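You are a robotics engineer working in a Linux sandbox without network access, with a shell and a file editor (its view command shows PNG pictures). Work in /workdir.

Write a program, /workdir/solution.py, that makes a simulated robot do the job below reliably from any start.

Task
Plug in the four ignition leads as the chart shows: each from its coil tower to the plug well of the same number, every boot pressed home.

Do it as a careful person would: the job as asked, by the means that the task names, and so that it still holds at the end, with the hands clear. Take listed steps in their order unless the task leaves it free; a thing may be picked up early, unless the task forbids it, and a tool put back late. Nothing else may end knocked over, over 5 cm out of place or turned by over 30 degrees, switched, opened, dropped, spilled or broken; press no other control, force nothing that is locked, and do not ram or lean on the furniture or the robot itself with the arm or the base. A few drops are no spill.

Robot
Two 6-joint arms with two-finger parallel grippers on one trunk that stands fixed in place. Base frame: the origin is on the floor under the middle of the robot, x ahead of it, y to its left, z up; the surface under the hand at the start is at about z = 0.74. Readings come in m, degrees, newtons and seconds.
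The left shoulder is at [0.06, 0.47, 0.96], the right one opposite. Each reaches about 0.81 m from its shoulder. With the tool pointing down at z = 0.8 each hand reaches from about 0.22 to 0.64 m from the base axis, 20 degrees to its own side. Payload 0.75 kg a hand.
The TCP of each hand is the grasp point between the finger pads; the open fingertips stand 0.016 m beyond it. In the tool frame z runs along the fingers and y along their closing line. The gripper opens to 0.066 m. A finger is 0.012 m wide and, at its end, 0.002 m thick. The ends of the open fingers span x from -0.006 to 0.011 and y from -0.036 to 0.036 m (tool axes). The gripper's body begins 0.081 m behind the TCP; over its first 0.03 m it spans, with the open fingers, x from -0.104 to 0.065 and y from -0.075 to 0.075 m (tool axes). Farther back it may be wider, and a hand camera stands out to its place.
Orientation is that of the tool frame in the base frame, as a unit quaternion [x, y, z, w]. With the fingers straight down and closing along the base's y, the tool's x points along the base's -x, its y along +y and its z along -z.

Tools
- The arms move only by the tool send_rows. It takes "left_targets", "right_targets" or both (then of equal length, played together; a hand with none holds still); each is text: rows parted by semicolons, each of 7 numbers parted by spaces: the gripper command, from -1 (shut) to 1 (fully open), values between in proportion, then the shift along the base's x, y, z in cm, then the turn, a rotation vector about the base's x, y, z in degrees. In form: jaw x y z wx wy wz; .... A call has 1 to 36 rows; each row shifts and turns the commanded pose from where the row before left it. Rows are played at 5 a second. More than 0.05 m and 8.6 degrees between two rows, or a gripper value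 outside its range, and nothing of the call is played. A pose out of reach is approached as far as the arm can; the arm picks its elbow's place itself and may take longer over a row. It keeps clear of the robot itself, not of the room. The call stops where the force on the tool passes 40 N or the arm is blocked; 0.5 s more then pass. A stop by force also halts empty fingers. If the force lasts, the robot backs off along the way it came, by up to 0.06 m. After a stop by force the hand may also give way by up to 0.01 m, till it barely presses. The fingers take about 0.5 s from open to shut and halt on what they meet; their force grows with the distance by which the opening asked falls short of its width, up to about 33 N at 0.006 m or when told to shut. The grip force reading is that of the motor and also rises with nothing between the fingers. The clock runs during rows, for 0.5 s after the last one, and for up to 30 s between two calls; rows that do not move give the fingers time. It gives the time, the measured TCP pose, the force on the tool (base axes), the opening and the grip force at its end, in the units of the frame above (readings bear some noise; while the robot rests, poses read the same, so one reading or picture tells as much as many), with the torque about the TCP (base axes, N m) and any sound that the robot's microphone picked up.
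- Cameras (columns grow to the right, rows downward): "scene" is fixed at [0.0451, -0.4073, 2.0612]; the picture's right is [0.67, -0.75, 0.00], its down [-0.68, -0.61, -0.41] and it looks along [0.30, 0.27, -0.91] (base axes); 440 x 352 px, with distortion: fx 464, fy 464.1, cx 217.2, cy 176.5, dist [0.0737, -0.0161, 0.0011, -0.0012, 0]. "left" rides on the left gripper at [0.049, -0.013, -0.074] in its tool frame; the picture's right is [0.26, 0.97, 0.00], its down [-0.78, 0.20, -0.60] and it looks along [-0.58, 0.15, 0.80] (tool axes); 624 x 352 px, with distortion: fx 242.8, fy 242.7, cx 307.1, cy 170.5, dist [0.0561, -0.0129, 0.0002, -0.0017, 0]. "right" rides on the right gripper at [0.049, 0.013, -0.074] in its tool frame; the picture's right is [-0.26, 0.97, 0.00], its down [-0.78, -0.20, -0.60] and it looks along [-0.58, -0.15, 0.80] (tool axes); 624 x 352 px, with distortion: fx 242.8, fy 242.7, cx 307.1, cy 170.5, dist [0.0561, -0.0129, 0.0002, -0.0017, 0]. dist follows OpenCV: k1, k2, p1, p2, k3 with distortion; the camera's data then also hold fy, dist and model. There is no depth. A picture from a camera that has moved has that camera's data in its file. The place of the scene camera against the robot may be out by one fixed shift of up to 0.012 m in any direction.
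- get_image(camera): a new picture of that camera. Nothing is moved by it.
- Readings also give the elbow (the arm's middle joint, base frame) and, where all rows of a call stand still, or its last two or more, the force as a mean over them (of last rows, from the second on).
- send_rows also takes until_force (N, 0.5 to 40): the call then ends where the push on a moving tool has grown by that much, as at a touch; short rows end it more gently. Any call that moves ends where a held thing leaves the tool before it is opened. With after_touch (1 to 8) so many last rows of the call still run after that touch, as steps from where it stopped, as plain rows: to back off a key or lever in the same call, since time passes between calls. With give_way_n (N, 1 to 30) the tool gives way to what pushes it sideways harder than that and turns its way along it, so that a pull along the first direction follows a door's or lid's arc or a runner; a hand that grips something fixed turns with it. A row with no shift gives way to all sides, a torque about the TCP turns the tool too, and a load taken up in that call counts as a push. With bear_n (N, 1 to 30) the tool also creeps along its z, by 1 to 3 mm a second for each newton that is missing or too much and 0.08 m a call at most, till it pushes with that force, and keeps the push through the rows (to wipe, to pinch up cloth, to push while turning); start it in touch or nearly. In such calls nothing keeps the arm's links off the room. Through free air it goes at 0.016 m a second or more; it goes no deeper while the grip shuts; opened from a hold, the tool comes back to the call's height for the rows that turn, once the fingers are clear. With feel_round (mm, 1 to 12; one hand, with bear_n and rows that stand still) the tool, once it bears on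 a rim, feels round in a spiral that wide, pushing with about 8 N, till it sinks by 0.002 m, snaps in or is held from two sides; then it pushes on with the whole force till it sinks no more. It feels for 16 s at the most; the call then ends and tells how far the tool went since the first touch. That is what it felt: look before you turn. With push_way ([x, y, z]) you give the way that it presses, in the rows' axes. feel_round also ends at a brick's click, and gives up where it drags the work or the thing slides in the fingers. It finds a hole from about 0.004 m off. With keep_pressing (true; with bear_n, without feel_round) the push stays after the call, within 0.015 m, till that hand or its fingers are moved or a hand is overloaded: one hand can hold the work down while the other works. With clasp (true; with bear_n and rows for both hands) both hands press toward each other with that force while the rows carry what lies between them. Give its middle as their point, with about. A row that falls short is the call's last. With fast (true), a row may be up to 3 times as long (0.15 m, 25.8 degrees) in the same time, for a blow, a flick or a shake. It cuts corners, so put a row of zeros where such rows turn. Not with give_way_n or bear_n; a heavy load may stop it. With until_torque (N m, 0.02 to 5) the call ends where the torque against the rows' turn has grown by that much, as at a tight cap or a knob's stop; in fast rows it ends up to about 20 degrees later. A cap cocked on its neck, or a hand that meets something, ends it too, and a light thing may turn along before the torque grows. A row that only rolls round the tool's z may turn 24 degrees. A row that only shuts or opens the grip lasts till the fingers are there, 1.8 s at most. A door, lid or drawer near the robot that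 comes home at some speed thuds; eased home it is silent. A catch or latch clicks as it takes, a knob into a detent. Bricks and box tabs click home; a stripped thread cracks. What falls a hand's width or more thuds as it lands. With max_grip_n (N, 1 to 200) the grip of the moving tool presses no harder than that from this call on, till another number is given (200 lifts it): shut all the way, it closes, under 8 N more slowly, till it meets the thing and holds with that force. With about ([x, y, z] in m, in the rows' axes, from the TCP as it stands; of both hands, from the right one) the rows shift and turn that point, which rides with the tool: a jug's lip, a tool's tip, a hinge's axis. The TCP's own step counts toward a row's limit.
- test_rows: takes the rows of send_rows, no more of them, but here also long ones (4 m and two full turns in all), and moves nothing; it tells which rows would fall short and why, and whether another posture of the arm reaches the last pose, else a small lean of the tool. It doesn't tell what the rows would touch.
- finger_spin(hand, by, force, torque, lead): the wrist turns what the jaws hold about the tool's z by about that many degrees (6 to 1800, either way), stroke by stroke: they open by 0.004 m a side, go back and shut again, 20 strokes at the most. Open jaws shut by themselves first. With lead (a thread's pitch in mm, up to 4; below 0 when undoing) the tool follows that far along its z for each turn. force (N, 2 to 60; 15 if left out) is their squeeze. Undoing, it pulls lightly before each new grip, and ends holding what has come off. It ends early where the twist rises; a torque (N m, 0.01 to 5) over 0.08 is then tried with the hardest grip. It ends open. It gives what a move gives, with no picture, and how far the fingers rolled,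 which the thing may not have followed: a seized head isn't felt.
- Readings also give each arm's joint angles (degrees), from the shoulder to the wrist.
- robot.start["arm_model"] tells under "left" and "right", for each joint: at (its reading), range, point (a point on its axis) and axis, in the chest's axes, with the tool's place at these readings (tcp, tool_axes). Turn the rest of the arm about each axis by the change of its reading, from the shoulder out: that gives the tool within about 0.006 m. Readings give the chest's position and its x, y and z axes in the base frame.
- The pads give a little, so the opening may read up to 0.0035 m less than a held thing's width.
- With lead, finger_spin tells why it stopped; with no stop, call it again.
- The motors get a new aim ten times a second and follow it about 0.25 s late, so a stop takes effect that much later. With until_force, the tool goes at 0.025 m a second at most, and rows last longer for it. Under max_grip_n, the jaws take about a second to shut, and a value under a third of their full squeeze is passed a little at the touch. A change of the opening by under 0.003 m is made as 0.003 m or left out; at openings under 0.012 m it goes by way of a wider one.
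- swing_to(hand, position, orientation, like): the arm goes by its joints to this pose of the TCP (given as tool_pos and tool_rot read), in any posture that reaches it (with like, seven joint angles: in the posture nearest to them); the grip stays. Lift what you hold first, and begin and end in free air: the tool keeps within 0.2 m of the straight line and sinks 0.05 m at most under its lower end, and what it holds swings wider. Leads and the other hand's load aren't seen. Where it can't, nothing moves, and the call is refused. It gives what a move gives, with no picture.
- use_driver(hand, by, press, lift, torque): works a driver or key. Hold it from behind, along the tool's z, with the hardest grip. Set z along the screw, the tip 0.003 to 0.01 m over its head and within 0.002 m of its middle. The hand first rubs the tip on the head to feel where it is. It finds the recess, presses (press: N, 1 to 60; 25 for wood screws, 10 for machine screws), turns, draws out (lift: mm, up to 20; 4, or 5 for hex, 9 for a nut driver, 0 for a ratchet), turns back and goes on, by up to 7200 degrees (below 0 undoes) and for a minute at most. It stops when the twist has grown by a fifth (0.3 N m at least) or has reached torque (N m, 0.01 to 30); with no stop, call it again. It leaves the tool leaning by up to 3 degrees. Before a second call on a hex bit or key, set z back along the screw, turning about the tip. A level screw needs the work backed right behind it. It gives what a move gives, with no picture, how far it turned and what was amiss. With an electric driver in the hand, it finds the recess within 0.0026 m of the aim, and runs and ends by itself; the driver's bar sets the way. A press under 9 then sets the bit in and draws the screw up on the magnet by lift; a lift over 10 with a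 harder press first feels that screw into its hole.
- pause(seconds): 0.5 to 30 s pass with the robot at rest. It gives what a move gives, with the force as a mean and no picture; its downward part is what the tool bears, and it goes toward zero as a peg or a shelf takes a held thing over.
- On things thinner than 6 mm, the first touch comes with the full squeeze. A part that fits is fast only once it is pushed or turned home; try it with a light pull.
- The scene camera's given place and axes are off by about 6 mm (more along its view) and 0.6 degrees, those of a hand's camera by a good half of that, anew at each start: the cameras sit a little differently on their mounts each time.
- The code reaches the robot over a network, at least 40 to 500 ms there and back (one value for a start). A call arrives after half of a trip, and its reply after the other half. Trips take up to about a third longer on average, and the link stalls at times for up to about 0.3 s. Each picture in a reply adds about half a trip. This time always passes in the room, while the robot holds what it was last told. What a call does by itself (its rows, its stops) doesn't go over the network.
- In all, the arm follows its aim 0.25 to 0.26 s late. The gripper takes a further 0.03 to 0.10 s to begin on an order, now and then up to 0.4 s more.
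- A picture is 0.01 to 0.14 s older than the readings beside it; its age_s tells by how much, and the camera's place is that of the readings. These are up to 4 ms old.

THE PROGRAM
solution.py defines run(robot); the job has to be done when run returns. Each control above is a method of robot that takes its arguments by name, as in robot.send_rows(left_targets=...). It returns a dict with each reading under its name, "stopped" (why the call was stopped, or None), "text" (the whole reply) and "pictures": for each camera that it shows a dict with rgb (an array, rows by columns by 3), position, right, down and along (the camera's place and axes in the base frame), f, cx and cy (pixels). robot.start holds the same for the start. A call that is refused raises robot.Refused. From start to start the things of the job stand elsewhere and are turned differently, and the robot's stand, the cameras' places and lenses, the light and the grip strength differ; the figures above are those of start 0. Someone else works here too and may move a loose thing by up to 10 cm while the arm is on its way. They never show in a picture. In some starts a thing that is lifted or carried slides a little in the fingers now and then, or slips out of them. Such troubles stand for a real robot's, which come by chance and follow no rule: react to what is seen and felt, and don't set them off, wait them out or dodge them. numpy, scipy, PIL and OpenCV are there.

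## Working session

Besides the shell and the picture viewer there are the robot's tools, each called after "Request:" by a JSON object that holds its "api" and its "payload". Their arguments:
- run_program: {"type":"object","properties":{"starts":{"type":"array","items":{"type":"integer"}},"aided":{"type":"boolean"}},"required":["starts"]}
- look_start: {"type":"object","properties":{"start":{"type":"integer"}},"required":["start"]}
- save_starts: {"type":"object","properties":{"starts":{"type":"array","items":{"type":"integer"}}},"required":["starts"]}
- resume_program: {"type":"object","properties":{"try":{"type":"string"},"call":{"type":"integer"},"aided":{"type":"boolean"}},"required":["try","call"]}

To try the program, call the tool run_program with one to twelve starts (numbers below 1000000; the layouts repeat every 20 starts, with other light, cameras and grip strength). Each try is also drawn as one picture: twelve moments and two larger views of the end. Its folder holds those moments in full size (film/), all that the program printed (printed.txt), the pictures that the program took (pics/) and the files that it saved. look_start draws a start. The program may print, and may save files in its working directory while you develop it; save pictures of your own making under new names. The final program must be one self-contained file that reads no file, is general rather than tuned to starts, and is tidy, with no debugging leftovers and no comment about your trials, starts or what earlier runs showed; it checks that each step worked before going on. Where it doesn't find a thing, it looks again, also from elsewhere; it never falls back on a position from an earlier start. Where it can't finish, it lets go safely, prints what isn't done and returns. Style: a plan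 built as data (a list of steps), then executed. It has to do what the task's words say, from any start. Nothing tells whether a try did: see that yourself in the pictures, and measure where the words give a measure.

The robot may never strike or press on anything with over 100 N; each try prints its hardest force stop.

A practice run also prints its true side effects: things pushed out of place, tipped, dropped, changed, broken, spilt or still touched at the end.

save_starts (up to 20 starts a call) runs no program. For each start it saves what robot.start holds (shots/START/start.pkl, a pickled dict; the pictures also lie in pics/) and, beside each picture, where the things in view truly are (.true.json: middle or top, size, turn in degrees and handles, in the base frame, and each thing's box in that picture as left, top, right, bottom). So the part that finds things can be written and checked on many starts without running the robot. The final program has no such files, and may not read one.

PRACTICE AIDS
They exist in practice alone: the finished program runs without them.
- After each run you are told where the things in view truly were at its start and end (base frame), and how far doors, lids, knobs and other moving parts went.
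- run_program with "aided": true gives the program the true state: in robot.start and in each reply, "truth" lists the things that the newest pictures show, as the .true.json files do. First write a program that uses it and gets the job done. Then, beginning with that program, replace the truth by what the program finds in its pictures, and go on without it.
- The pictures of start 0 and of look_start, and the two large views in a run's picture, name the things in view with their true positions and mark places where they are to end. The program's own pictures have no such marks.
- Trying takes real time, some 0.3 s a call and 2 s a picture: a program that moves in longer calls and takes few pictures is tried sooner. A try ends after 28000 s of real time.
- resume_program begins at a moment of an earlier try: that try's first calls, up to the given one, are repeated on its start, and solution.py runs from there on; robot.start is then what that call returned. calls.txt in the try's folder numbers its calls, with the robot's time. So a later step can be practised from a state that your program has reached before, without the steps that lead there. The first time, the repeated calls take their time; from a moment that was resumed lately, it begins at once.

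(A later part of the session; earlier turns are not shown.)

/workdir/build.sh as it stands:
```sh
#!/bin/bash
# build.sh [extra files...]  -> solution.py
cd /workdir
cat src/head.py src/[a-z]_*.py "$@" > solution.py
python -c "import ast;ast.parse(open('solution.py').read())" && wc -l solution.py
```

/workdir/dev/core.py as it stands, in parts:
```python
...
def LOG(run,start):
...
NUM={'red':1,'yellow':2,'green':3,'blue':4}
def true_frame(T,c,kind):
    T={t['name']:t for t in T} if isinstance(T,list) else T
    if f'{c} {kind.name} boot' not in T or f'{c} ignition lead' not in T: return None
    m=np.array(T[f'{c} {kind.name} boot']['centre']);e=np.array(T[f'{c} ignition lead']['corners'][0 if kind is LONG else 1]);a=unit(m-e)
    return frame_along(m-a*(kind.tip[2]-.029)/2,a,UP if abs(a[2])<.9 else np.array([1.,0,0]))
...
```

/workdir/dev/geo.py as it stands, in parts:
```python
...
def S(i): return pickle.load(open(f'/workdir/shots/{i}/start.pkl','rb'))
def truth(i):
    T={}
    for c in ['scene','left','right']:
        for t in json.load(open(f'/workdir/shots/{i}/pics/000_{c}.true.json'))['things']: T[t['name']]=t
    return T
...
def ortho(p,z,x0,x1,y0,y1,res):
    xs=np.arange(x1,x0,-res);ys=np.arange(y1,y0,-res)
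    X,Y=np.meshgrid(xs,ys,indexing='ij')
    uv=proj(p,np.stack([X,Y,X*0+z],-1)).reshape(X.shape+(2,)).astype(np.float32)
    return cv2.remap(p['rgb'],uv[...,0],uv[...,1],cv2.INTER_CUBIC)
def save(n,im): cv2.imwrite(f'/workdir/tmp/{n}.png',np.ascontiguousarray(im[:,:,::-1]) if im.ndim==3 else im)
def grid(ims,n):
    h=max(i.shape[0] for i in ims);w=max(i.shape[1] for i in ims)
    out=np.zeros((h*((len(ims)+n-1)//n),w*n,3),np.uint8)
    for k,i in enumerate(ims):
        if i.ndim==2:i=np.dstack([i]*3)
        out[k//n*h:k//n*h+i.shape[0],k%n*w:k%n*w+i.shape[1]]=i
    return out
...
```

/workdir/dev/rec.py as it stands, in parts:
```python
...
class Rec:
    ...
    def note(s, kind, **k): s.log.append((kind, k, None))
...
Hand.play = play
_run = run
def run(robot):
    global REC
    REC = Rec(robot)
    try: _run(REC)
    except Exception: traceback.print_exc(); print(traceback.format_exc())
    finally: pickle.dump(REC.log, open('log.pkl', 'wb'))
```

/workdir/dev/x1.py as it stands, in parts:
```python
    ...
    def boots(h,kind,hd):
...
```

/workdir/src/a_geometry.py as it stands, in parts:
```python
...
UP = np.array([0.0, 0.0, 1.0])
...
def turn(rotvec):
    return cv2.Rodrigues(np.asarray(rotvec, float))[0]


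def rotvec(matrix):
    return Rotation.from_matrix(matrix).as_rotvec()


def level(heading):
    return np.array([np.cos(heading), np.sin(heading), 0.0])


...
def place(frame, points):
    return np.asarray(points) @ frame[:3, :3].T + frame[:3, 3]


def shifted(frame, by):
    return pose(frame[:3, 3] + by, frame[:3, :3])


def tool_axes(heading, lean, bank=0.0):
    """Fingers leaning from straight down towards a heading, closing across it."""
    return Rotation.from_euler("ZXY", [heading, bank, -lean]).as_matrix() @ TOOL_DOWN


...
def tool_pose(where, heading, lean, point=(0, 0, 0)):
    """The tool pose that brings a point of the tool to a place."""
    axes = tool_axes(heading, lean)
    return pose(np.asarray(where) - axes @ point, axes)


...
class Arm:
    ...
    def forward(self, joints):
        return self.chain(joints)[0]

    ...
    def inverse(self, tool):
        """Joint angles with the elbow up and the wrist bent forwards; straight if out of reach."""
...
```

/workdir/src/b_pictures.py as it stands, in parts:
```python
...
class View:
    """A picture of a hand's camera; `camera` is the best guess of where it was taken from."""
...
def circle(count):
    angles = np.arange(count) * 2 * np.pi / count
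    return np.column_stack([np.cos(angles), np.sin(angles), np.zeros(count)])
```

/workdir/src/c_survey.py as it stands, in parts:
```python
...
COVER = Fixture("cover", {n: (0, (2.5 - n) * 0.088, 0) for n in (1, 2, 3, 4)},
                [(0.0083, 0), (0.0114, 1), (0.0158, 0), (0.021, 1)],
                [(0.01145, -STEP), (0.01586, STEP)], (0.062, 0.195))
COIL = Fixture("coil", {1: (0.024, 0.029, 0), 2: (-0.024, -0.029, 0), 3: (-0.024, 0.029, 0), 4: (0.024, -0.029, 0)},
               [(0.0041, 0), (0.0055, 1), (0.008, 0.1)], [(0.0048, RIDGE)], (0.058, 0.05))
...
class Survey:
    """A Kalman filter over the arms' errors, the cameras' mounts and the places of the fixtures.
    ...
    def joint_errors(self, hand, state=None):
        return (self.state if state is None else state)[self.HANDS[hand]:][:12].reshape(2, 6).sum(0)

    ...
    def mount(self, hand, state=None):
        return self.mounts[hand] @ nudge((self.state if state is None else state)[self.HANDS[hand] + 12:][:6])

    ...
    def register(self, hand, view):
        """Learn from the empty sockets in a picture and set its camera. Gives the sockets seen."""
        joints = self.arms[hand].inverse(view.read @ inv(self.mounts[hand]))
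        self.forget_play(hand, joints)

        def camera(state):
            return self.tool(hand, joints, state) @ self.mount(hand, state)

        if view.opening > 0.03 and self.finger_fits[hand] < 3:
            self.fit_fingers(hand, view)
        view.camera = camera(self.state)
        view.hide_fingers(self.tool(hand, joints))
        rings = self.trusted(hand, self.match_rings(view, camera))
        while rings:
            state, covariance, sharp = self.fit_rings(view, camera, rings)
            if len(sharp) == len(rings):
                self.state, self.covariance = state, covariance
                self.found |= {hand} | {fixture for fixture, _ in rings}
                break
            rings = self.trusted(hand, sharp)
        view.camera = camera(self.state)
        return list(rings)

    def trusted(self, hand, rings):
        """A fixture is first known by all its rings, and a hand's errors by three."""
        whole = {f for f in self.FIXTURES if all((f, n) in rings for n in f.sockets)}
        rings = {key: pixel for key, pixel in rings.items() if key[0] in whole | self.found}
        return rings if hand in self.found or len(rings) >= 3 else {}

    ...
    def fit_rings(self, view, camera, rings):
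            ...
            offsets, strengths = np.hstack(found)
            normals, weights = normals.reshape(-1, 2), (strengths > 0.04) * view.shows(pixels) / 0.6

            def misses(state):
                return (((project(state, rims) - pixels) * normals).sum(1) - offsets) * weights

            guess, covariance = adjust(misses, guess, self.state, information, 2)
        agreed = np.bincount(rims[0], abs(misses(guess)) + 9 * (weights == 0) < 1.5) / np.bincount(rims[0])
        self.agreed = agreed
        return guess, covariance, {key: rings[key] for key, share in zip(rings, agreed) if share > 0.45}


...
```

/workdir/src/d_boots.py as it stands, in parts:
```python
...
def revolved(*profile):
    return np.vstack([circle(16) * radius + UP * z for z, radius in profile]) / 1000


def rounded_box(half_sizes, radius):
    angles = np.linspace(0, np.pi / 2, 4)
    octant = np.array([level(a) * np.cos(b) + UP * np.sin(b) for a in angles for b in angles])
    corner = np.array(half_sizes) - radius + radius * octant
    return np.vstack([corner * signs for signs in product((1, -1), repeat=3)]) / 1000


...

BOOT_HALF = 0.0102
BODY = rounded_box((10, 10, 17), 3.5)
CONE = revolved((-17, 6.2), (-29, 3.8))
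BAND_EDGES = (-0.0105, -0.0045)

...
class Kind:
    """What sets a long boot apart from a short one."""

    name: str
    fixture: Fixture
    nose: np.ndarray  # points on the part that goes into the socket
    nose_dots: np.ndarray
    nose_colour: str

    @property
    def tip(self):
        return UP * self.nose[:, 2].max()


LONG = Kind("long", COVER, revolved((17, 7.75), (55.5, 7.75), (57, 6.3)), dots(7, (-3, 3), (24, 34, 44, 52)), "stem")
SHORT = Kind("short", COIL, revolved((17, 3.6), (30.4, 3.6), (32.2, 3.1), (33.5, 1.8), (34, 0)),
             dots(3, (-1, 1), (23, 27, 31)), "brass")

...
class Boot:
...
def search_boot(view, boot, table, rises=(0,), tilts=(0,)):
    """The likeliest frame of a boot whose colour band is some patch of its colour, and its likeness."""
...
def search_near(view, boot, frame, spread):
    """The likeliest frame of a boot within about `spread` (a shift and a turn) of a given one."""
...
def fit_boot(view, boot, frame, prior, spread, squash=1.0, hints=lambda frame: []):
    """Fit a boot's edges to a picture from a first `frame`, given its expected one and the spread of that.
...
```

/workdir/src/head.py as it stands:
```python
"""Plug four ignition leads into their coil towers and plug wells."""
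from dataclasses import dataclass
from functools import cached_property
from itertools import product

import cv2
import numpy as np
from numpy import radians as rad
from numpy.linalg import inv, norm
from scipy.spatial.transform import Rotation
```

```bash
cd /workdir && python - <<'E'
import re
def sub(f,a,b):
    s=open(f).read(); assert a in s,(f,a); open(f,'w').write(s.replace(a,b))
f='src/d_boots.py'
sub(f,'''BOOT_HALF = 0.0102
BODY = rounded_box((10, 10, 17), 3.5)
CONE = revolved((-17, 6.2), (-29, 3.8))
BAND_EDGES = (-0.0105, -0.0045)''','''BOOT_HALF = 0.0103
BODY = rounded_box((10.1, 10.1, 17.45), 3.2)
CONE = revolved((-17.4, 6.65), (-27.6, 4.05))
BAND_EDGES = (-0.0101, -0.0047)''')
sub(f,"revolved((17, 7.75), (55.5, 7.75), (57, 6.3))","revolved((17.4, 7.75), (55.4, 7.75), (57.4, 5.75))")
sub(f,"revolved((17, 3.6), (30.4, 3.6), (32.2, 3.1), (33.5, 1.8), (34, 0))","revolved((17.4, 3.75), (31.7, 3.75), (33.6, 3.25), (35, 1.9), (35.5, 0))")
f='src/c_survey.py'
sub(f,'''            rings = self.trusted(hand, sharp)
        view.camera = camera(self.state)
''','''            rings = self.trusted(hand, sharp)
        view.tool, view.camera = self.tool(hand, joints), camera(self.state)
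''')
sub(f,"        self.agreed = agreed\n","")
E
cat > src/e_motion.py <<'E'

# ---------------------------------------------------------------- motion

SLACK = rad([0.12, 0.5, 0.27, 0.22, 0.22, 0.22])  # how far an aim may lead a joint that friction holds
STIFFNESS = np.array([86.0, 200.0, 220.0, 30.0, 70.0, 15.0])  # of the joints, N m a radian


class Trouble(Exception):
    """A step did not work."""


class Hand:
    """One arm with its gripper and camera. The poses it takes and gives are true ones."""

    def __init__(self, robot, name, survey):
        self.robot, self.name, self.survey, self.arm = robot, name, survey, survey.arms[name]
        self.reply, self.opening = robot.start, 0.066
        self.aim, self.lead = self.arm.inverse(self.arm.first_pose), np.zeros(6)
        self.parked, self.snapped = False, False

    def reading(self, what):
        return np.array(self.reply[f"{self.name}_{what}"])

    @property
    def joints(self):
        return self.arm.inverse(pose(self.reading("tool_pos"), Rotation.from_quat(self.reading("tool_rot")).as_matrix()))

    @property
    def pose(self):
        return self.survey.tool(self.name, self.joints)

    @property
    def force(self):
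        return self.reading("contact_force")

    @property
    def sag(self):
        """How far the aim has to lie beyond the joints in free air, friction aside."""
        return self.aim - self.lead - self.joints

    def joints_for(self, tool):
        return self.arm.inverse(tool) - self.survey.joint_errors(self.name)

    def jacobian(self, point):
        """How a point of the tool moves with the joints."""
        shift, spin = np.split(self.arm.jacobian(self.joints), 2)
        return shift + np.cross(spin.T, self.pose[:3, :3] @ point).T

    def play(self, aims, rest=0):
        """Send the joints through these aims, one a row, and rest for some rows."""
        aims = list(aims)
        aims += [aims[-1] if aims else self.aim] * rest
        jaw, self.parked = np.clip(self.opening / 0.033 - 1, -1, 1), False
        for first in range(0, len(aims), 36):
            path = [self.aim] + aims[first:first + 36]
            poses = [self.arm.forward(aim) for aim in path]
            rows = [np.r_[jaw, 100 * (b - a)[:3, 3], np.degrees(rotvec(b[:3, :3] @ a[:3, :3].T))]
                    for a, b in zip(poses, poses[1:])]
            text = ";".join(" ".join(f"{value:.4f}" for value in row) for row in rows)
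            self.reply = self.robot.send_rows(**{f"{self.name}_targets": text})
            self.aim = path[-1]
            self.snapped |= "snap" in self.reply["text"]
            for change in np.diff(path, axis=0):
                self.lead = np.clip(self.lead + change, -SLACK, SLACK)
            if self.reply["stopped"] or "out of reach" in self.reply["text"]:
                self.aim, self.lead = self.joints, np.zeros(6)
                raise Trouble(f"the {self.name} arm fell short: {self.reply['stopped'] or 'out of reach'}")

    def line(self, start, end, stride=0.03):
        """Evenly spaced aims from one to another, close enough for rows."""
        poses = [self.arm.forward(aim) for aim in np.linspace(start, end, 9)]
        count = max(max(norm((b - a)[:3, 3]) / stride, norm(rotvec(b[:3, :3] @ a[:3, :3].T)) / rad(7))
                    for a, b in zip(poses, poses[1:]))
        return list(np.linspace(start, end, int(8 * count) + 2)[1:])

    def move(self, *tools, stride=0.03, rest=1):
        aims = [self.aim]
        for tool in tools:
            aims += self.line(aims[-1], self.joints_for(tool), stride)
        self.play(aims[1:], rest)

    def step(self, tool, point):
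        """Make a short move, allowing for sag and friction, that puts a point of the tool as in this pose."""
        change, jacobian = self.joints_for(tool) - self.joints, self.jacobian(point)
        borne = change[3:] * (abs(change[3:]) < rad(0.4))
        change += np.r_[np.linalg.solve(jacobian[:, :3], jacobian[:, 3:] @ borne), -borne]
        change += (np.sign(change) * SLACK - self.lead) * (abs(change) > rad(0.05))
        self.play(self.line(self.aim, self.aim + change, 0.008))

    def settle(self, tool, point, within=0.001):
        """Step until the point is in place sideways, and nearly so in height."""
        for _ in range(8):
            self.step(tool, point)
            if norm((place(tool, point) - place(self.pose, point)) * [1, 1, 0.4]) < within:
                return

    def push(self, force, point):
        """Add a force (base axes) at a point of the tool by setting the aim beyond the soft joints."""
        self.play(self.line(self.aim, self.aim + force @ self.jacobian(point) / STIFFNESS))

    def grip(self, opening):
        self.opening = opening
        self.play([], rest=2)

    def look(self):
        view = View(self.robot.get_image(camera=self.name)["pictures"][self.name], self.reading("gripper_width"))
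        view.rings = self.survey.register(self.name, view)
        return view

    def viewpoint(self, target, distance, heading, lean):
        """A pose in reach, near the one asked, whose camera sees the target clear of the fingers."""
        sight = self.survey.mount(self.name)[:3, 3] + distance * np.array([-np.sin(rad(13)), 0, np.cos(rad(13))])
        changes = sorted(((h, l) for h in range(-60, 61, 10) for l in range(-30, 41, 10)), key=norm)
        tools = (tool_pose(target, heading + rad(h), lean + rad(l), sight) for h, l in changes)
        return next((tool for tool in tools if self.arm.ease(tool) > rad(8)), None)
E
cat > src/f_job.py <<'E'

# ---------------------------------------------------------------- the job

COLOURS = {1: "red", 2: "yellow", 3: "green", 4: "blue"}
GRIP_ANGLE = rad(52)  # between the fingers and a held boot
GRIP = pose([0.0025, 0, 0.0075], turn([0, GRIP_ANGLE, 0]))  # a held boot's frame in the tool
OPEN, SNUG = 0.034, 0.026
SEATED = 0.019  # height of a seated boot's middle over its socket
PARKING = {"left": tool_pose([0.33, 0.44, 1.02], 0, 0), "right": tool_pose([0.33, -0.47, 1.02], 0, 0)}
TRAVEL_HEIGHT = 0.23  # over the table, clear of plugged boots and their cables


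def grasp_pose(frame):
    """The tool pose that takes a boot by its sides, from above and behind."""
    axis = frame[:3, 2]
    dip = max(-np.arcsin(axis[2]), 0)
    return tool_pose(frame[:3, 3], np.arctan2(-axis[1], -axis[0]), GRIP_ANGLE - np.pi / 2 + dip, GRIP[:3, 3])


def upright(held, heading, middle):
    """The tool pose that holds a boot tip down with its middle at a place."""
    axes = tool_axes(heading, GRIP_ANGLE)
    axis = axes @ held[:3, 2]
    axes = Rotation.align_vectors([-UP], [axis])[0].as_matrix() @ axes
    return pose(middle - axes @ held[:3, 3], axes)


class Job:
    def __init__(self, robot):
        self.survey = Survey(robot.start)
        self.hands = {name: Hand(robot, name, self.survey) for name in PARKING}
        self.boots = {(n, kind.name): Boot(n, colour, kind) for n, colour in COLOURS.items() for kind in (LONG, SHORT)}
        self.plugged = []

    def socket(self, boot):
        return self.survey.socket(boot.kind.fixture, boot.number)

    # -- getting about

    def raised(self, tool, height=TRAVEL_HEIGHT):
        return shifted(tool, UP * max(self.survey.table + height - tool[2, 3], 0))

    def travel(self, hand, tool, height=TRAVEL_HEIGHT):
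        hand.move(self.raised(hand.pose, height), self.raised(tool, height), tool, stride=0.04)

    def park(self, name):
        hand = self.hands[name]
        if not hand.parked:
            hand.opening = OPEN
            self.travel(hand, PARKING[name])
            hand.parked = True

    def use(self, name):
        self.park("left" if name == "right" else "right")
        self.hands[name].opening = OPEN
        return self.hands[name]

    def view_of(self, hand, target, distance, heading, lean):
        tool = hand.viewpoint(target, distance, rad(heading), rad(lean))
        if tool is None:
            return None
        self.travel(hand, tool, 0.15)
        view = hand.look()
        self.note_boots(view)
        return view

    # -- finding things

    def calibrate(self, name):
        hand, survey = self.use(name), self.survey
        wells = lambda *numbers: np.mean([survey.socket(COVER, n) for n in numbers], 0)
        if name == "left":
            for y in (0.08, 0, 0.16):
                self.view_of(hand, [0.55, y, 0.8], 0.34, -10, 20)
                if COVER in survey.found:
                    break
            else:
                raise Trouble("no cover")
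            for numbers, *view in (((1, 2), 0.2, -70, 25), ((1, 2), 0.17, 25, 10), ((2,), 0.15, 0, 45), ((2, 3), 0.22, -30, 0)):
                self.view_of(hand, wells(*numbers), *view)
            for y in (0.04, -0.08):
                self.view_of(hand, [0.39, wells(1)[1] + y, 0.75], 0.3, -90, -25)
        else:
            coil = lambda: survey.frame(COIL)[:3, 3]
            self.view_of(hand, coil() + [0, 0.04, 0], 0.25, 15, 15)
            self.view_of(hand, wells(4), 0.16, 0, 35)
            self.view_of(hand, coil(), 0.16, -40, 10)
            self.view_of(hand, coil(), 0.16, 70, 30)
            for y in (0.03, -0.09):
                self.view_of(hand, [0.39, coil()[1] + y, 0.75], 0.3, 90, -25)

    def note_boots(self, view):
        """Remember where loose boots show in a picture."""
        if COVER in self.survey.found:
            for boot in self.boots.values():
                if boot not in self.plugged:
                    frame, score = search_boot(view, boot, self.survey.table)
                    if score > 0.25:
                        boot.frame = frame

    def measure(self, hand, boot):
        """Look at a loose boot from where the hand is and fit its frame."""
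        view, table = hand.look(), self.survey.table
        self.note_boots(view)
        frame, score = search_boot(view, boot, table, (0, 0.006, 0.014), (0, 15, 30))
        if score < 0.15:
            raise Trouble(f"the {boot} is not where it was")

        def lying(frame):
            return [frame[2, 2] / 0.1, (frame[2, 3] - table - BOOT_HALF) / 0.002]

        boot.frame, quality = fit_boot(view, boot, frame, frame, np.r_[[0.008] * 3, rad([15, 15, 20])], hints=lying)
        dev("measure", boot, score=score, quality=quality, frame=boot.frame)
        if quality < 0.5:
            raise Trouble(f"the {boot} does not show clearly")

    def measure_held(self, hand, boot, held):
        """The frame of the held boot in the tool, from a picture."""
        view = hand.look()
        squash = min((hand.reading("gripper_width") + 0.0012) / (2 * BOOT_HALF), 1)
        prior = view.tool @ held
        frame, score = search_near(view, boot, prior, np.r_[0.002, 0.0005, 0.003, rad([2, 6, 0])])
        frame, quality = fit_boot(view, boot, frame, prior, np.r_[0.003, 0.0005, 0.004, rad([2, 8, 1])], squash)
        dev("held", boot, score=score, quality=quality, frame=frame, held=inv(view.tool) @ frame, rings=len(view.rings))
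        if quality < 0.4:
            raise Trouble(f"the {boot} is not held as it should be")
        return inv(view.tool) @ frame

    # -- choosing a hand

    def plug_heading(self, hand, boot, held=GRIP):
        """The heading from which a hand best plugs a boot in, and how good that is."""
        socket = self.socket(boot)
        others = [self.socket(other) - socket for other in self.plugged]

        def merit(heading):
            tools = [upright(held, heading, socket + UP * height) for height in (SEATED, 0.09)]
            ease = min(hand.arm.ease(tool) for tool in tools)
            room = 0.02
            for offset in others:
                behind, beside = -offset @ level(heading), abs(offset @ level(heading + np.pi / 2))
                width = min(0.03 + 0.55 * max(behind, 0), 0.085)
                room = min(room, max(beside - width, -behind - 0.025))
            return min(ease / rad(20), 1, room / 0.02) - 0.1 * abs(heading - boot.kind.heading)

        heading = max(rad(range(-100, 101, 5)), key=merit)
        return heading, merit(heading)

    def hand_for(self, boot):
        def merit(hand):
            tool = grasp_pose(boot.frame)
            ease = min(hand.arm.ease(shifted(tool, UP * height)) for height in (0, 0.1))
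            return min(ease / rad(20), self.plug_heading(hand, boot)[1])

        hand = max(self.hands.values(), key=merit)
        dev("hand", boot, merits={h.name: merit(h) for h in self.hands.values()})
        return self.use(hand.name)

    # -- handling a boot

    def pick_up(self, hand, boot):
        point = GRIP[:3, 3]
        self.travel(hand, shifted(grasp_pose(boot.frame), UP * 0.09))
        self.measure(hand, boot)
        hand.move(shifted(grasp_pose(boot.frame), UP * 0.04), stride=0.02)
        self.measure(hand, boot)
        tool = grasp_pose(boot.frame)
        hand.settle(shifted(tool, UP * 0.024), point, 0.0015)
        hand.step(shifted(tool, UP * 0.015), point)
        hand.opening = SNUG
        for height in (0.008, 0.003, 0):
            hand.step(shifted(tool, UP * height), point)
            dev("descend", boot, miss=place(hand.pose, point) - place(tool, point), force=hand.force)
        hand.grip(0)
        width = hand.reading("gripper_width")
        dev("gripped", boot, width=width, force=hand.force)
        if not 0.008 < width < 0.022:
            raise Trouble(f"the fingers missed the {boot}")
        held = inv(hand.pose) @ boot.frame
        hand.move(shifted(hand.pose, UP * 0.07), stride=0.02)
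        return self.measure_held(hand, boot, pose(held[:3, 3] * [1, 0, 1], GRIP[:3, :3]))

    def carry(self, hand, boot, held):
        heading, merit = self.plug_heading(hand, boot, held)
        dev("carry", boot, heading=np.degrees(heading), merit=merit)
        hover = upright(held, heading, self.socket(boot) + boot.kind.tip + UP * 0.025)
        before = shifted(hover, UP * 0.03 - 0.05 * level(heading))
        hand.move(self.raised(hand.pose, 0.15), before, hover, stride=0.025)
        return heading

    def insert(self, hand, boot, held, heading):
        def above(height):
            return upright(held, heading, self.socket(boot) + UP * height)

        length = boot.kind.tip[2]
        for height in (0.015, 0.006):
            held = self.measure_held(hand, boot, held)
            tip = place(held, boot.kind.tip)
            hand.settle(above(length + height), tip, 0.0012)
        held = self.measure_held(hand, boot, held)
        tip = place(held, boot.kind.tip)
        hand.settle(above(length + 0.002), tip)
        sag, free, hand.snapped = hand.sag, hand.force, False

        def gap():
            return place(hand.pose, held[:3, 3])[2] - self.socket(boot)[2] - SEATED

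        for _ in range(16):
            dev("slide", boot, gap=gap(), miss=place(hand.pose, tip) - self.socket(boot), force=hand.force - free, width=hand.reading("gripper_width"))
            if hand.force[2] - free[2] > 7 or hand.snapped:
                break
            hand.step(above(SEATED + gap() - 0.004), tip)
        try:
            for _ in range(25):
                if hand.snapped or norm(hand.force) > 36:
                    break
                hand.push(np.r_[0.3 * hand.force[:2], -2.5], held[:3, 3])
                dev("push", boot, gap=gap(), miss=place(hand.pose, tip) - self.socket(boot), force=hand.force, snapped=hand.snapped)
        finally:
            hand.play(hand.line(hand.aim, hand.joints + sag))
        if not hand.snapped:
            raise Trouble(f"the {boot} did not snap in")

    def let_go(self, hand):
        hand.grip(OPEN)
        tool = hand.pose
        hand.move(shifted(tool, -0.05 * tool[:3, 2] + UP * 0.01), stride=0.015)

    def plug(self, number, kind):
        boot = self.boots[number, kind]
        hand = self.hand_for(boot)
        held = self.pick_up(hand, boot)
        heading = self.carry(hand, boot, held)
        self.insert(hand, boot, held, heading)
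        self.let_go(hand)
        self.plugged.append(boot)
        self.survey.filled.add((boot.kind.fixture, number))
        hand.look()
        dev("done", boot)


PLAN = [("calibrate", "right"), ("calibrate", "left")][::-1] + [
    ("plug", n, kind) for kind, order in (("long", (4, 3, 2, 1)), ("short", (1, 4, 3, 2))) for n in order
] + [("park", "left"), ("park", "right")]


def run(robot):
    job = Job(robot)
    for step, *arguments in PLAN:
        getattr(job, step)(*arguments)
E
python - <<'E'
def sub(f,a,b):
    s=open(f).read(); assert a in s,(f,a); open(f,'w').write(s.replace(a,b))
f='/workdir/src/d_boots.py'
sub(f,"    nose_colour: str\n","    nose_colour: str\n    heading: float  # of the tool that plugs it in, where nothing speaks against it\n")
sub(f,'(24, 34, 44, 52)), "stem")','(24, 34, 44, 52)), "stem", rad(-45))')
sub(f,'(23, 27, 31)), "brass")','(23, 27, 31)), "brass", rad(45))')
f='/workdir/dev/rec.py'
sub(f,"_run = run\n",'''OUT=open('dev.txt','w')
def dev(what, boot=None, **k):
    REC.note('dev', what=what, boot=None if boot is None else (boot.number, boot.colour, boot.kind.name), **k)
    def fmt(n,v):
        if isinstance(v,np.ndarray) and v.shape==(4,4): return f"{(v[:3,3]*1000).round(1)} ax{v[:3,2].round(3)}"
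        if n in('miss','gap','width'): return np.round(np.array(v)*1000,1)
        if isinstance(v,dict): return {a:round(float(b),2) for a,b in v.items()}
        return np.round(v,2) if isinstance(v,(float,np.ndarray,np.floating)) else v
    print(REC.n, what, '' if boot is None else f'{boot.number}{boot.kind.name[0].upper()}', *[f'{n}={fmt(n,v)}' for n,v in k.items()], file=OUT, flush=True)
_run = run
''')
sub(f,"traceback.print_exc(); print(traceback.format_exc())","print(traceback.format_exc()[-600:]); print(traceback.format_exc(),file=OUT,flush=True)")
E
./build.sh dev/rec.py
```

```text
1057 solution.py
```

Request:
{"api": "run_program", "payload": {"starts": [0], "aided": true}}

```text
start 0: the program ran to its end; ended at 116 s after 81 calls; force stops 0; side effects: none; picture: runs/012_start0/film.png
truly, at the start (base frame, m): red ignition lead middle [0.449, -0.093, 0.744]; red long boot middle [0.447, 0.248, 0.75], turned -91.0 degrees; red short boot middle [0.45, -0.422, 0.75], turned 91.0 degrees; yellow ignition lead middle [0.317, -0.123, 0.744]; yellow long boot middle [0.304, 0.197, 0.75], turned -84.0 degrees; yellow short boot middle [0.33, -0.432, 0.75], turned -134.0 degrees; green ignition lead middle [0.425, -0.096, 0.745]; green long boot middle [0.43, 0.145, 0.75], turned -92.0 degrees; green short boot middle [0.42, -0.325, 0.75], turned -101.0 degrees; blue ignition lead middle [0.349, -0.139, 0.745]; blue long boot middle [0.35, 0.087, 0.75], turned -93.0 degrees; blue short boot middle [0.347, -0.353, 0.75], turned 83.0 degrees
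truly, at the end (base frame, m): red ignition lead middle [0.449, -0.093, 0.744]; red long boot middle [0.447, 0.248, 0.75], turned -91.0 degrees; red short boot middle [0.45, -0.422, 0.75], turned 91.0 degrees; yellow ignition lead middle [0.317, -0.123, 0.744]; yellow long boot middle [0.304, 0.197, 0.75], turned -83.0 degrees; yellow short boot middle [0.33, -0.433, 0.75], turned 88.0 degrees; green ignition lead middle [0.425, -0.096, 0.745]; green long boot middle [0.43, 0.145, 0.75], turned -92.0 degrees; green short boot middle [0.42, -0.325, 0.75], turned -101.0 degrees; blue ignition lead middle [0.525, -0.254, 0.865]; blue long boot middle [0.565, -0.129, 0.805], turned -11.0 degrees; blue short boot middle [0.41, -0.373, 0.761], turned 148.0 degrees
and.move(self.raised(hand.pose, height), self.raised(tool, height), tool, stride=0.04)
    ~~~~~~~~~^^^^^^^^^^^^^^^^^^^^^^^^^^^^^^^^^^^^^^^^^^^^^^^^^^^^^^^^^^^^^^^^^^^^^^^^^^^^^^
  File "solution.py", line 733, in move
    self.play(aims[1:], rest)
    ~~~~~~~~~^^^^^^^^^^^^^^^^
  File "solution.py", line 1039, in play
    try: return _play(self, aims, *a, **k)
                ~~~~~^^^^^^^^^^^^^^^^^^^^^
  File "solution.py", line 720, in play
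    raise Trouble(f"the {self.name} arm fell short: {self.reply['stopped'] or 'out of reach'}")
<run_path>.Trouble: the left arm fell short: out of reach
```

```bash
cd /workdir && cut -c1-200 runs/012_start0/dev.txt | head -60; python - <<'E'
import sys;sys.path.insert(0,'dev')
from core import *
log=LOG(12,0)
r=[r for k,a,r in log if r][-1];print(r['text'])
E
```

```text
28 hand 4L merits={'left': -0.66, 'right': 0.9}
30 measure 4L score=1.0 quality=0.9 frame=[359.5  75.7 750.4] ax[ 0.001  1.    -0.009]
32 measure 4L score=1.0 quality=0.92 frame=[359.7  75.2 749.5] ax[ 0.003  1.    -0.003]
36 descend 4L miss=[-0.6 -0.7  8.8] force=[-2.7 -4.4  3.8]
37 descend 4L miss=[ 0.5 -0.9  1.4] force=[-4.  -6.5  3.3]
38 descend 4L miss=[0.2 1.  0.3] force=[-1.9 -3.9  3.2]
39 gripped 4L width=12.9 force=[-3.6 -4.5  3.7]
41 held 4L score=0.8799999952316284 quality=0.99 frame=[358.7  69.9 802.2] ax[ 0.01   0.999 -0.051] held=[0.3 0.1 7.8] ax[0.781 0.002 0.624] rings=0
41 carry 4L heading=-10.0 merit=0.94
43 held 4L score=1.0 quality=0.95 frame=[ 573.3 -125.2  879.3] ax[-0.002  0.001 -1.   ] held=[0.5 0.1 7.5] ax[0.782 0.005 0.623] rings=0
47 held 4L score=1.0 quality=0.96 frame=[ 576.9 -123.5  871.6] ax[-0.013  0.004 -1.   ] held=[ 0.3 -0.   7.9] ax[0.784 0.003 0.62 ] rings=0
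56 held 4L score=1.0 quality=0.98 frame=[ 575.4 -122.1  862.5] ax[-0.002 -0.008 -1.   ] held=[ 0.3 -0.   7.8] ax[0.784 0.003 0.621] rings=0
59 slide 4L gap=41.4 miss=[0.3 0.4 3. ] force=[0. 0. 0.] width=19.7
60 slide 4L gap=36.4 miss=[-0.3 -0.3 -2. ] force=[ 0.  -3.6 -0.4] width=19.7
61 slide 4L gap=33.2 miss=[-0.4 -0.2 -5.2] force=[ 0.2 -1.6  0.3] width=19.7
62 slide 4L gap=28.9 miss=[ 0.2 -0.1 -9.5] force=[-0.5 -1.8  0.5] width=19.7
63 slide 4L gap=25.1 miss=[ -0.3  -0.6 -13.3] force=[6.3 5.8 0.5] width=19.7
64 slide 4L gap=23.0 miss=[  0.   -0.1 -15.4] force=[-3.2 -4.1  2. ] width=19.7
65 slide 4L gap=19.6 miss=[  0.4  -0.  -18.8] force=[-6.8 -6.5  5.7] width=19.7
66 slide 4L gap=16.2 miss=[  0.3  -0.2 -22.2] force=[-2.6 -1.1  7.1] width=19.7
67 push 4L gap=15.5 miss=[  0.4  -0.7 -22.9] force=[0.3 0.  9.5] snapped=False
68 push 4L gap=15.0 miss=[  0.3  -0.7 -23.4] force=[ 1.8  2.4 13. ] snapped=False
69 push 4L gap=14.9 miss=[  0.4  -1.  -23.5] force=[ 3.3  3.9 15.1] snapped=False
70 push 4L gap=14.6 miss=[  0.1  -1.  -23.8] force=[ 2.3  2.2 16.4] snapped=False
71 push 4L gap=13.2 miss=[ -0.7  -1.1 -25.2] force=[-0.4 -1.8 17.4] snapped=False
72 push 4L gap=7.7 miss=[ -0.9  -1.1 -30.7] force=[ 5.3  0.5 18.2] snapped=False
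73 push 4L gap=6.3 miss=[ -1.3  -1.  -32.1] force=[ 4.4  1.3 19.2] snapped=False
74 push 4L gap=3.4 miss=[ -1.2  -1.  -34.9] force=[ 7.1  4.7 20.9] snapped=False
75 push 4L gap=-0.6 miss=[ -2.1  -0.7 -39. ] force=[ 4.1  0.9 20.7] snapped=True
79 done 4L
79 hand 3L merits={'left': -0.36, 'right': -0.66}
Traceback (most recent call last):
  File "solution.py", line 1055, in run
    try: _run(REC)
         ~~~~^^^^^
  File "solution.py", line 1018, in run
    getattr(job, step)(*arguments)
    ~~~~~~~~~~~~~~~~~~^^^^^^^^^^^^
  File "solution.py", line 1000, in plug
    held = self.pick_up(hand, boot)
  File "solution.py", line 931, in pick_up
    self.travel(hand, shifted(grasp_pose(boot.frame), UP * 0.09))
    ~~~~~~~~~~~^^^^^^^^^^^^^^^^^^^^^^^^^^^^^^^^^^^^^^^^^^^^^^^^^^
  File "solution.py", line 812, in travel
    hand.move(self.raised(hand.pose, height), self.raised(tool, height), tool, stride=0.04)
    ~~~~~~~~~^^^^^^^^^^^^^^^^^^^^^^^^^^^^^^^^^^^^^^^^^^^^^^^^^^^^^^^^^^^^^^^^^^^^^^^^^^^^^^
  File "solution.py", line 733, in move
    self.play(aims[1:], rest)
    ~~~~~~~~~^^^^^^^^^^^^^^^^
  File "solution.py", line 1039, in play
    try: return _play(self, aims, *a, **k)
                ~~~~~^^^^^^^^^^^^^^^^^^^^^
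  File "solution.py", line 720, in play
    raise Trouble(f"the {self.name} arm fell short: {self.reply['stopped'] or 'out of reach'}")
<run_path>.Trouble: the left arm fell short: out of reach

t: 116.0
left_tool_pos: [0.4563, 0.2066, 1.011]
left_tool_rot: [0.583, 0.766, 0.179, -0.204]
left_contact_force: [-5.1, 4.5, -0.8]
left_ft_torque: [-0.02, 0.07, 0.02]
left_gripper_width: 0.034
left_grasp_force: 0.0
left_joint angles: [41.3, 47.4, 0.0, 30.6, -23.0, 125.7, -42.9]
left_elbow: [0.2558, 0.298, 1.119]
left hand out of reach, approached as far as the arm can: row 15 (row 15: joint 5 at its end (1 is at the shoulder); short by 0.012 m and 2.0 degrees)
right_tool_pos: [0.3187, -0.4788, 1.0232]
right_tool_rot: [-0.02, 0.999, -0.023, -0.036]
right_contact_force: [6.0, -0.1, 0.8]
right_ft_torque: [-0.09, -0.25, 0.02]
right_gripper_width: 0.0338
right_grasp_force: 0.0
right_joint angles: [0.2, -15.7, 0.0, 113.9, -2.8, 86.0, -1.9]
right_elbow: [0.036, -0.4701, 1.2652]
left joints allow a turn about the tool's z of: [130.0, -210.0]
chest position: [-0.0001, 0.0001, 0.96]
chest axes: [[1.0, 0.0, 0.0], [0.0, 1.0, 0.0], [0.0, 0.0, 1.0]]
```

View /workdir/runs/012_start0/film.png

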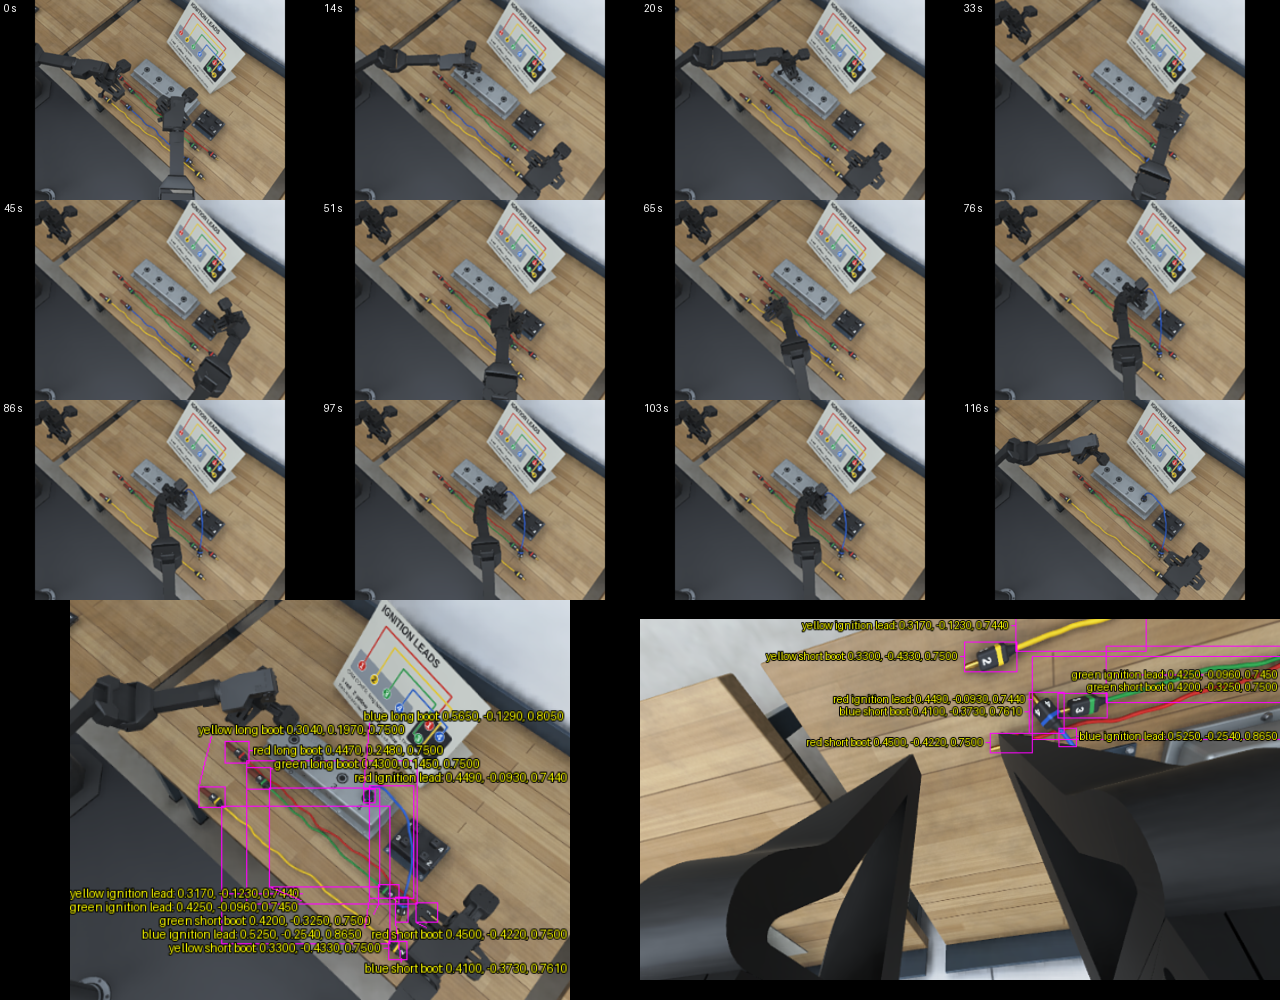

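```bash
cd /workdir && ls tmp | tr '\n' ' '; grep -l "dump" dev/*.py; head -c 1500 dev/m1.py; grep -n "W1\b\|wells" dev/*.py | head
```

```text
a.png b.png ba.pkl m.py o.png s0_left.png s0_right.png s0_scene.png scenes0.png scenes1.png dev/ba.py
dev/lib0.py
dev/rec.py
from geo import *
p=L(6,'p2_right');st=p['state'];T=np.eye(4);T[:3,:3]=Rot.from_quat(st['right_tool_rot']).as_matrix();T[:3,3]=st['right_tool_pos']
q=dict(p);R=T[:3,:3].T@CR(p);q.update(position=T[:3,:3].T@(p['position']-T[:3,3]),right=R[:,0],down=R[:,1],along=R[:,2]);print(q['position'],R)
def t(obs):
    o=[]
    for s,h,uv in obs:
        c=dict(q);c['position']=q['position']-[0,s*h,0]
        if s<0:
            m=np.array([1,-1,1]);c.update(position=c['position']*m,right=q['right']*m,down=q['down']*m,along=q['along']*m)
        o.append((c,uv))
    X=tri(o);print(X,[ (proj(c,X)[0]-uv).round(1) for c,uv in o])
t([(1,.033,(394,101)),(1,.01625,(347,111)),(1,0,(305,122)),(-1,.033,(230,141)),(-1,.01625,(267,131))])
t([(1,.033,(395,122)),(-1,.033,(238,160))])
t([(1,.033,(545,114)),(1,.01625,(470,138)),(-1,.033,(62,214)),(-1,.01625,(150,205))])
t([(1,.01625,(560,129)),(1,0,(460,157)),(-1,0,(150,214)),(-1,.01625,(50,228))])
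t([(1,0,(524,290)),(-1,0,(78,340))])
t([(1,.033,(535,352)),(1,.01625,(450,330))])
# finger tips over starts
ims=[]
for i in range(20):
    s=S(i)
    for h in ['right']:
        p=s['pictures'][h];T=Rot.from_quat(s[h+'_tool_rot']).as_matrix()
        X=[s[h+'_tool_pos']+T@[.0,y,.016] for y in(-.033,.033)];uv=proj(p,X)
        im=p['rgb'].copy()
        for u in uv: cv2.circle(im,tuple(int(round(a)) for a in u),2,(255,0,0),-1)
        ims.append(im[80:180,200:430]); 
        if i<6: print(p['f'],p['cx'],p['cy'],p['dist'],T.T@(p['position']-s[h+'_tool_pos']))
sdev/ba.py:12:'l0':dict(W1=(311,147),W2=(252,152),Gt=(343,29),Gc=(275,37),Rt=(428,33),Rc=(357,42)),
dev/ba.py:13:'l1':dict(W1=(396,116),W2=(323,149),W3=(270,174),W4=(229,193)),
dev/ba.py:14:'l2':dict(W1=(348,66),W2=(222,77)),
dev/ba.py:15:'l3':dict(W1=(306,42),W2=(269,123),W3=(252,161),W4=(242,183)),
dev/ba.py:16:'l4':dict(W1=(282,53)),
dev/ba.py:18:'s_l':dict(W1=(313,208.3),W2=(267.3,200.3),W3=(218.3,192),Gt=(362,142),Gc=(315,130.5),Bt=(346,88.5),Bc=(290,75.5),Yt=(430,74.5),Yc=(372,63),Rc=(367,151),gc=(42,63)),
```

```bash
cd /workdir && cat > dev/t4.py <<'E'
from core import *
def O(i):
    o=ortho(S(i)['pictures']['scene'],.8,.40,.72,-.55,.55,.002).astype(np.float32)
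    o=np.log(o+10);return np.dstack([o[...,2]-o[...,0],o.mean(2)*.3]).astype(np.float32)
o0=O(0);c0=np.array([.565,.003])
def px(x,y):return int((.72-x)/.002),int((.55-y)/.002)
a,b=px(c0[0]+.07,c0[1]+.21);c,d=px(c0[0]-.07,c0[1]-.38)
T=np.zeros((c-a,d-b,2),np.float32)-.4;T[...,1]=0
def box(x0,x1,y0,y1,v):
    i,j=px(c0[0]+x1,c0[1]+y1);k,l=px(c0[0]+x0,c0[1]+y0);T[i-a:k-a,j-b:l-b,0]=v
box(-.05,.05,-.19,.19,.15);box(-.05,.05,-.355,-.26,.1)
out={};ims=[]
for i in range(20):
    o=O(i);m=cv2.matchTemplate(np.clip(o[...,0]-np.median(o[...,0]),-.1,.6),T[...,0].copy(),cv2.TM_CCOEFF_NORMED);k=np.unravel_index(m.argmax(),m.shape)
    out[i]=c0+[-(k[0]-a)*.002,-(k[1]-b)*.002];print(i,out[i].round(3),m.max().round(2))
    im=ortho(S(i)['pictures']['scene'],.8,.40,.72,-.55,.55,.004)
    for n in range(4): u=px(out[i][0],out[i][1]+(n-1.5)*.088);cv2.circle(im,(u[1]//2,u[0]//2),2,(255,0,0),-1)
    ims.append(im)
pickle.dump(out,open('tmp/covers.pkl','wb'));save('a',grid(ims,4))
E
cd dev; mkdir -p tmp; python t4.py | tr '\n' ';'; mv tmp/covers.pkl ../tmp/; rmdir tmp
```

```text
0 [ 0.559 -0.001] 0.6;1 [ 0.553 -0.013] 0.54;2 [ 0.579 -0.007] 0.65;3 [0.521 0.099] 0.52;4 [0.577 0.003] 0.66;5 [0.501 0.175] 0.62;6 [0.579 0.137] 0.65;7 [0.547 0.065] 0.63;8 [0.571 0.087] 0.66;9 [0.525 0.095] 0.61;10 [0.569 0.033] 0.59;11 [ 0.513 -0.003] 0.56;12 [0.579 0.105] 0.62;13 [0.573 0.065] 0.61;14 [0.557 0.093] 0.52;15 [ 0.511 -0.049] 0.61;16 [0.517 0.069] 0.68;17 [0.523 0.105] 0.64;18 [0.559 0.001] 0.64;19 [ 0.529 -0.005] 0.55;
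```

View /workdir/tmp/a.png

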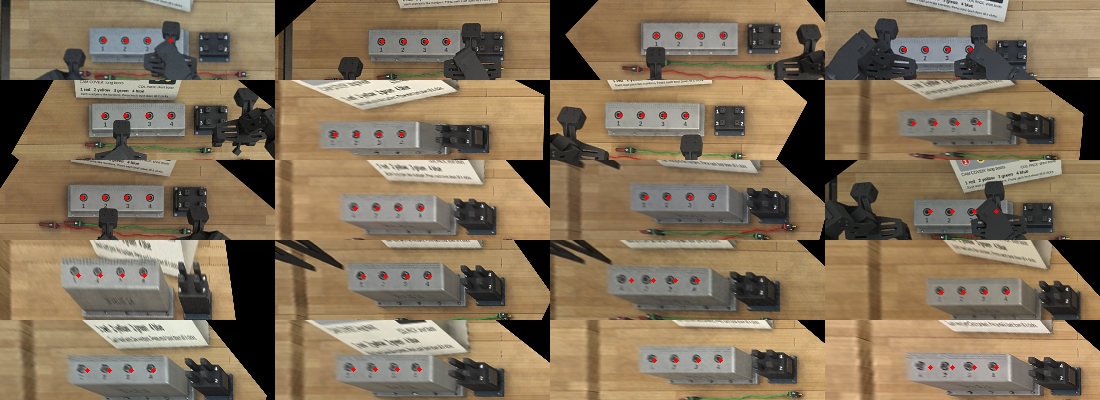

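```bash
cd /workdir && cat > dev/t5.py <<'E'
from core import *
C=pickle.load(open('/workdir/tmp/covers.pkl','rb'))
for i in range(20):
    sv=Survey(S(i));T=truth(i);sv.state[36:38]=C[i];sv.state[42:44]=C[i]+[0,-.306];row=[]
    for kind in (LONG,SHORT):
      for c in ('blue','green','yellow','red'):
        F=true_frame(T,c,kind)
        if F is None: row.append('   ?    ');continue
        s=sv.socket(kind.fixture,NUM[c]);best=(-999,)
        for h,A in sv.arms.items():
            for th in (45,52,60,68,76):
                hd=np.arctan2(-F[1,2],-F[0,2]);pe=min(A.ease(tool_pose(F[:3,3]+UP*z,hd,rad(th-90))) for z in (0,.04))
                ie=max(min(A.ease(tool_pose(s+UP*z,rad(k),rad(th))) for z in (.02,.09)) for k in (range(-50,51,10) if kind is LONG else range(-30,91,10)))
                e=np.degrees(min(pe,ie));best=max(best,(min(e,12)-abs(th-52)*.2,h[0].upper(),th,e))
        row.append(f'{best[1]}{best[2]}:{best[3]:4.0f}')
    print(f'{i:2d}',' | '.join(row))
E
cd dev; python t5.py
```

```text
 0 R52:  16 | L68:  10 | L52:  18 | L52:  14 | R52:  32 | R52:  25 | R52:  35 | R52:  28
 1 R52:  12 | L68:   8 | L52:  16 | L52:  25 | R52:  32 | R52:  22 | R52:  36 | R52:  27
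 2 R45:   8 | L76:   6 | L52:  15 | L52:  15 | R52:  29 | R52:  24 | R52:  34 | R52:  29
 3 L52:  14 | L52:  16 | L52:  28 | L52:  30 | R52:  26 | R52:  25 | R52:  37 | R52:  22
 4 R45:   5 | L60:   7 | L52:  17 | L52:  16 | R52:  27 | R52:  20 | R52:  35 | R52:  29
 5 L52:  25 | L52:  16 | L52:  34 | L52:  38 | R68:  11 | R52:  22 | R52:  29 | R52:  27
 6 L52:  13 | L52:  19 | L52:  26 | L52:  31 | R52:  11 | R52:  12 | R52:  19 | R52:  21
 7 L52:   8 | L60:  14 | L52:  25 | L52:  25 | R52:  16 | R52:  18 | R52:  30 | R52:  26
 8 L52:   8 | L52:  15 | L52:  24 | L52:  26 | R52:  24 | R60:  14 | R52:  33 | R52:  24
 9 L52:  13 | L52:  23 | L52:  27 | L52:  26 | R52:  21 | R60:  12 | R52:  36 | R52:  27
10 R52:  11 | L60:  12 | L52:  19 | L52:  23 | R52:  30 | R52:  17 | R52:  34 | R52:  24
11 R52:  16 | R52:   9 | R52:  13 | L52:  19 | R52:  34 | R52:  29 | R52:  34 | R52:  32
12 L52:  10 | L60:  12 | L52:  23 | L52:  28 | R52:  19 | R52:  22 | R52:  31 | R52:  23
13 L52:   4 | L68:  12 | L52:  22 | L52:  25 | R52:  24 | R52:  23 | R52:  33 | R52:  26
14 L52:  11 | L60:  16 | L52:  24 | L52:  26 | R52:  27 | R52:  24 | R52:  34 | R52:  27
15 R52:  13 | R52:  15 | L52:  18 | L52:  21 | R52:  36 | R52:  33 | R52:  40 | R52:  36
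16 L52:  13 | L60:  15 | L52:  28 | L52:  31 | R52:  28 | R52:  26 | R52:  31 | R52:  29
17 L52:  15 | L52:  15 | L52:  28 | L52:  33 | R52:  29 | R52:  21 | R52:  36 | R52:  29
18 R45:   7 | R52:   6 | L52:  19 | L52:  24 | R52:  28 | R52:  27 | R52:  35 | R52:  29
19 R45:   9 | R52:  13 | L52:  21 | L52:  18 | R52:  30 | R52:  31 | R52:  39 | R52:  32
```

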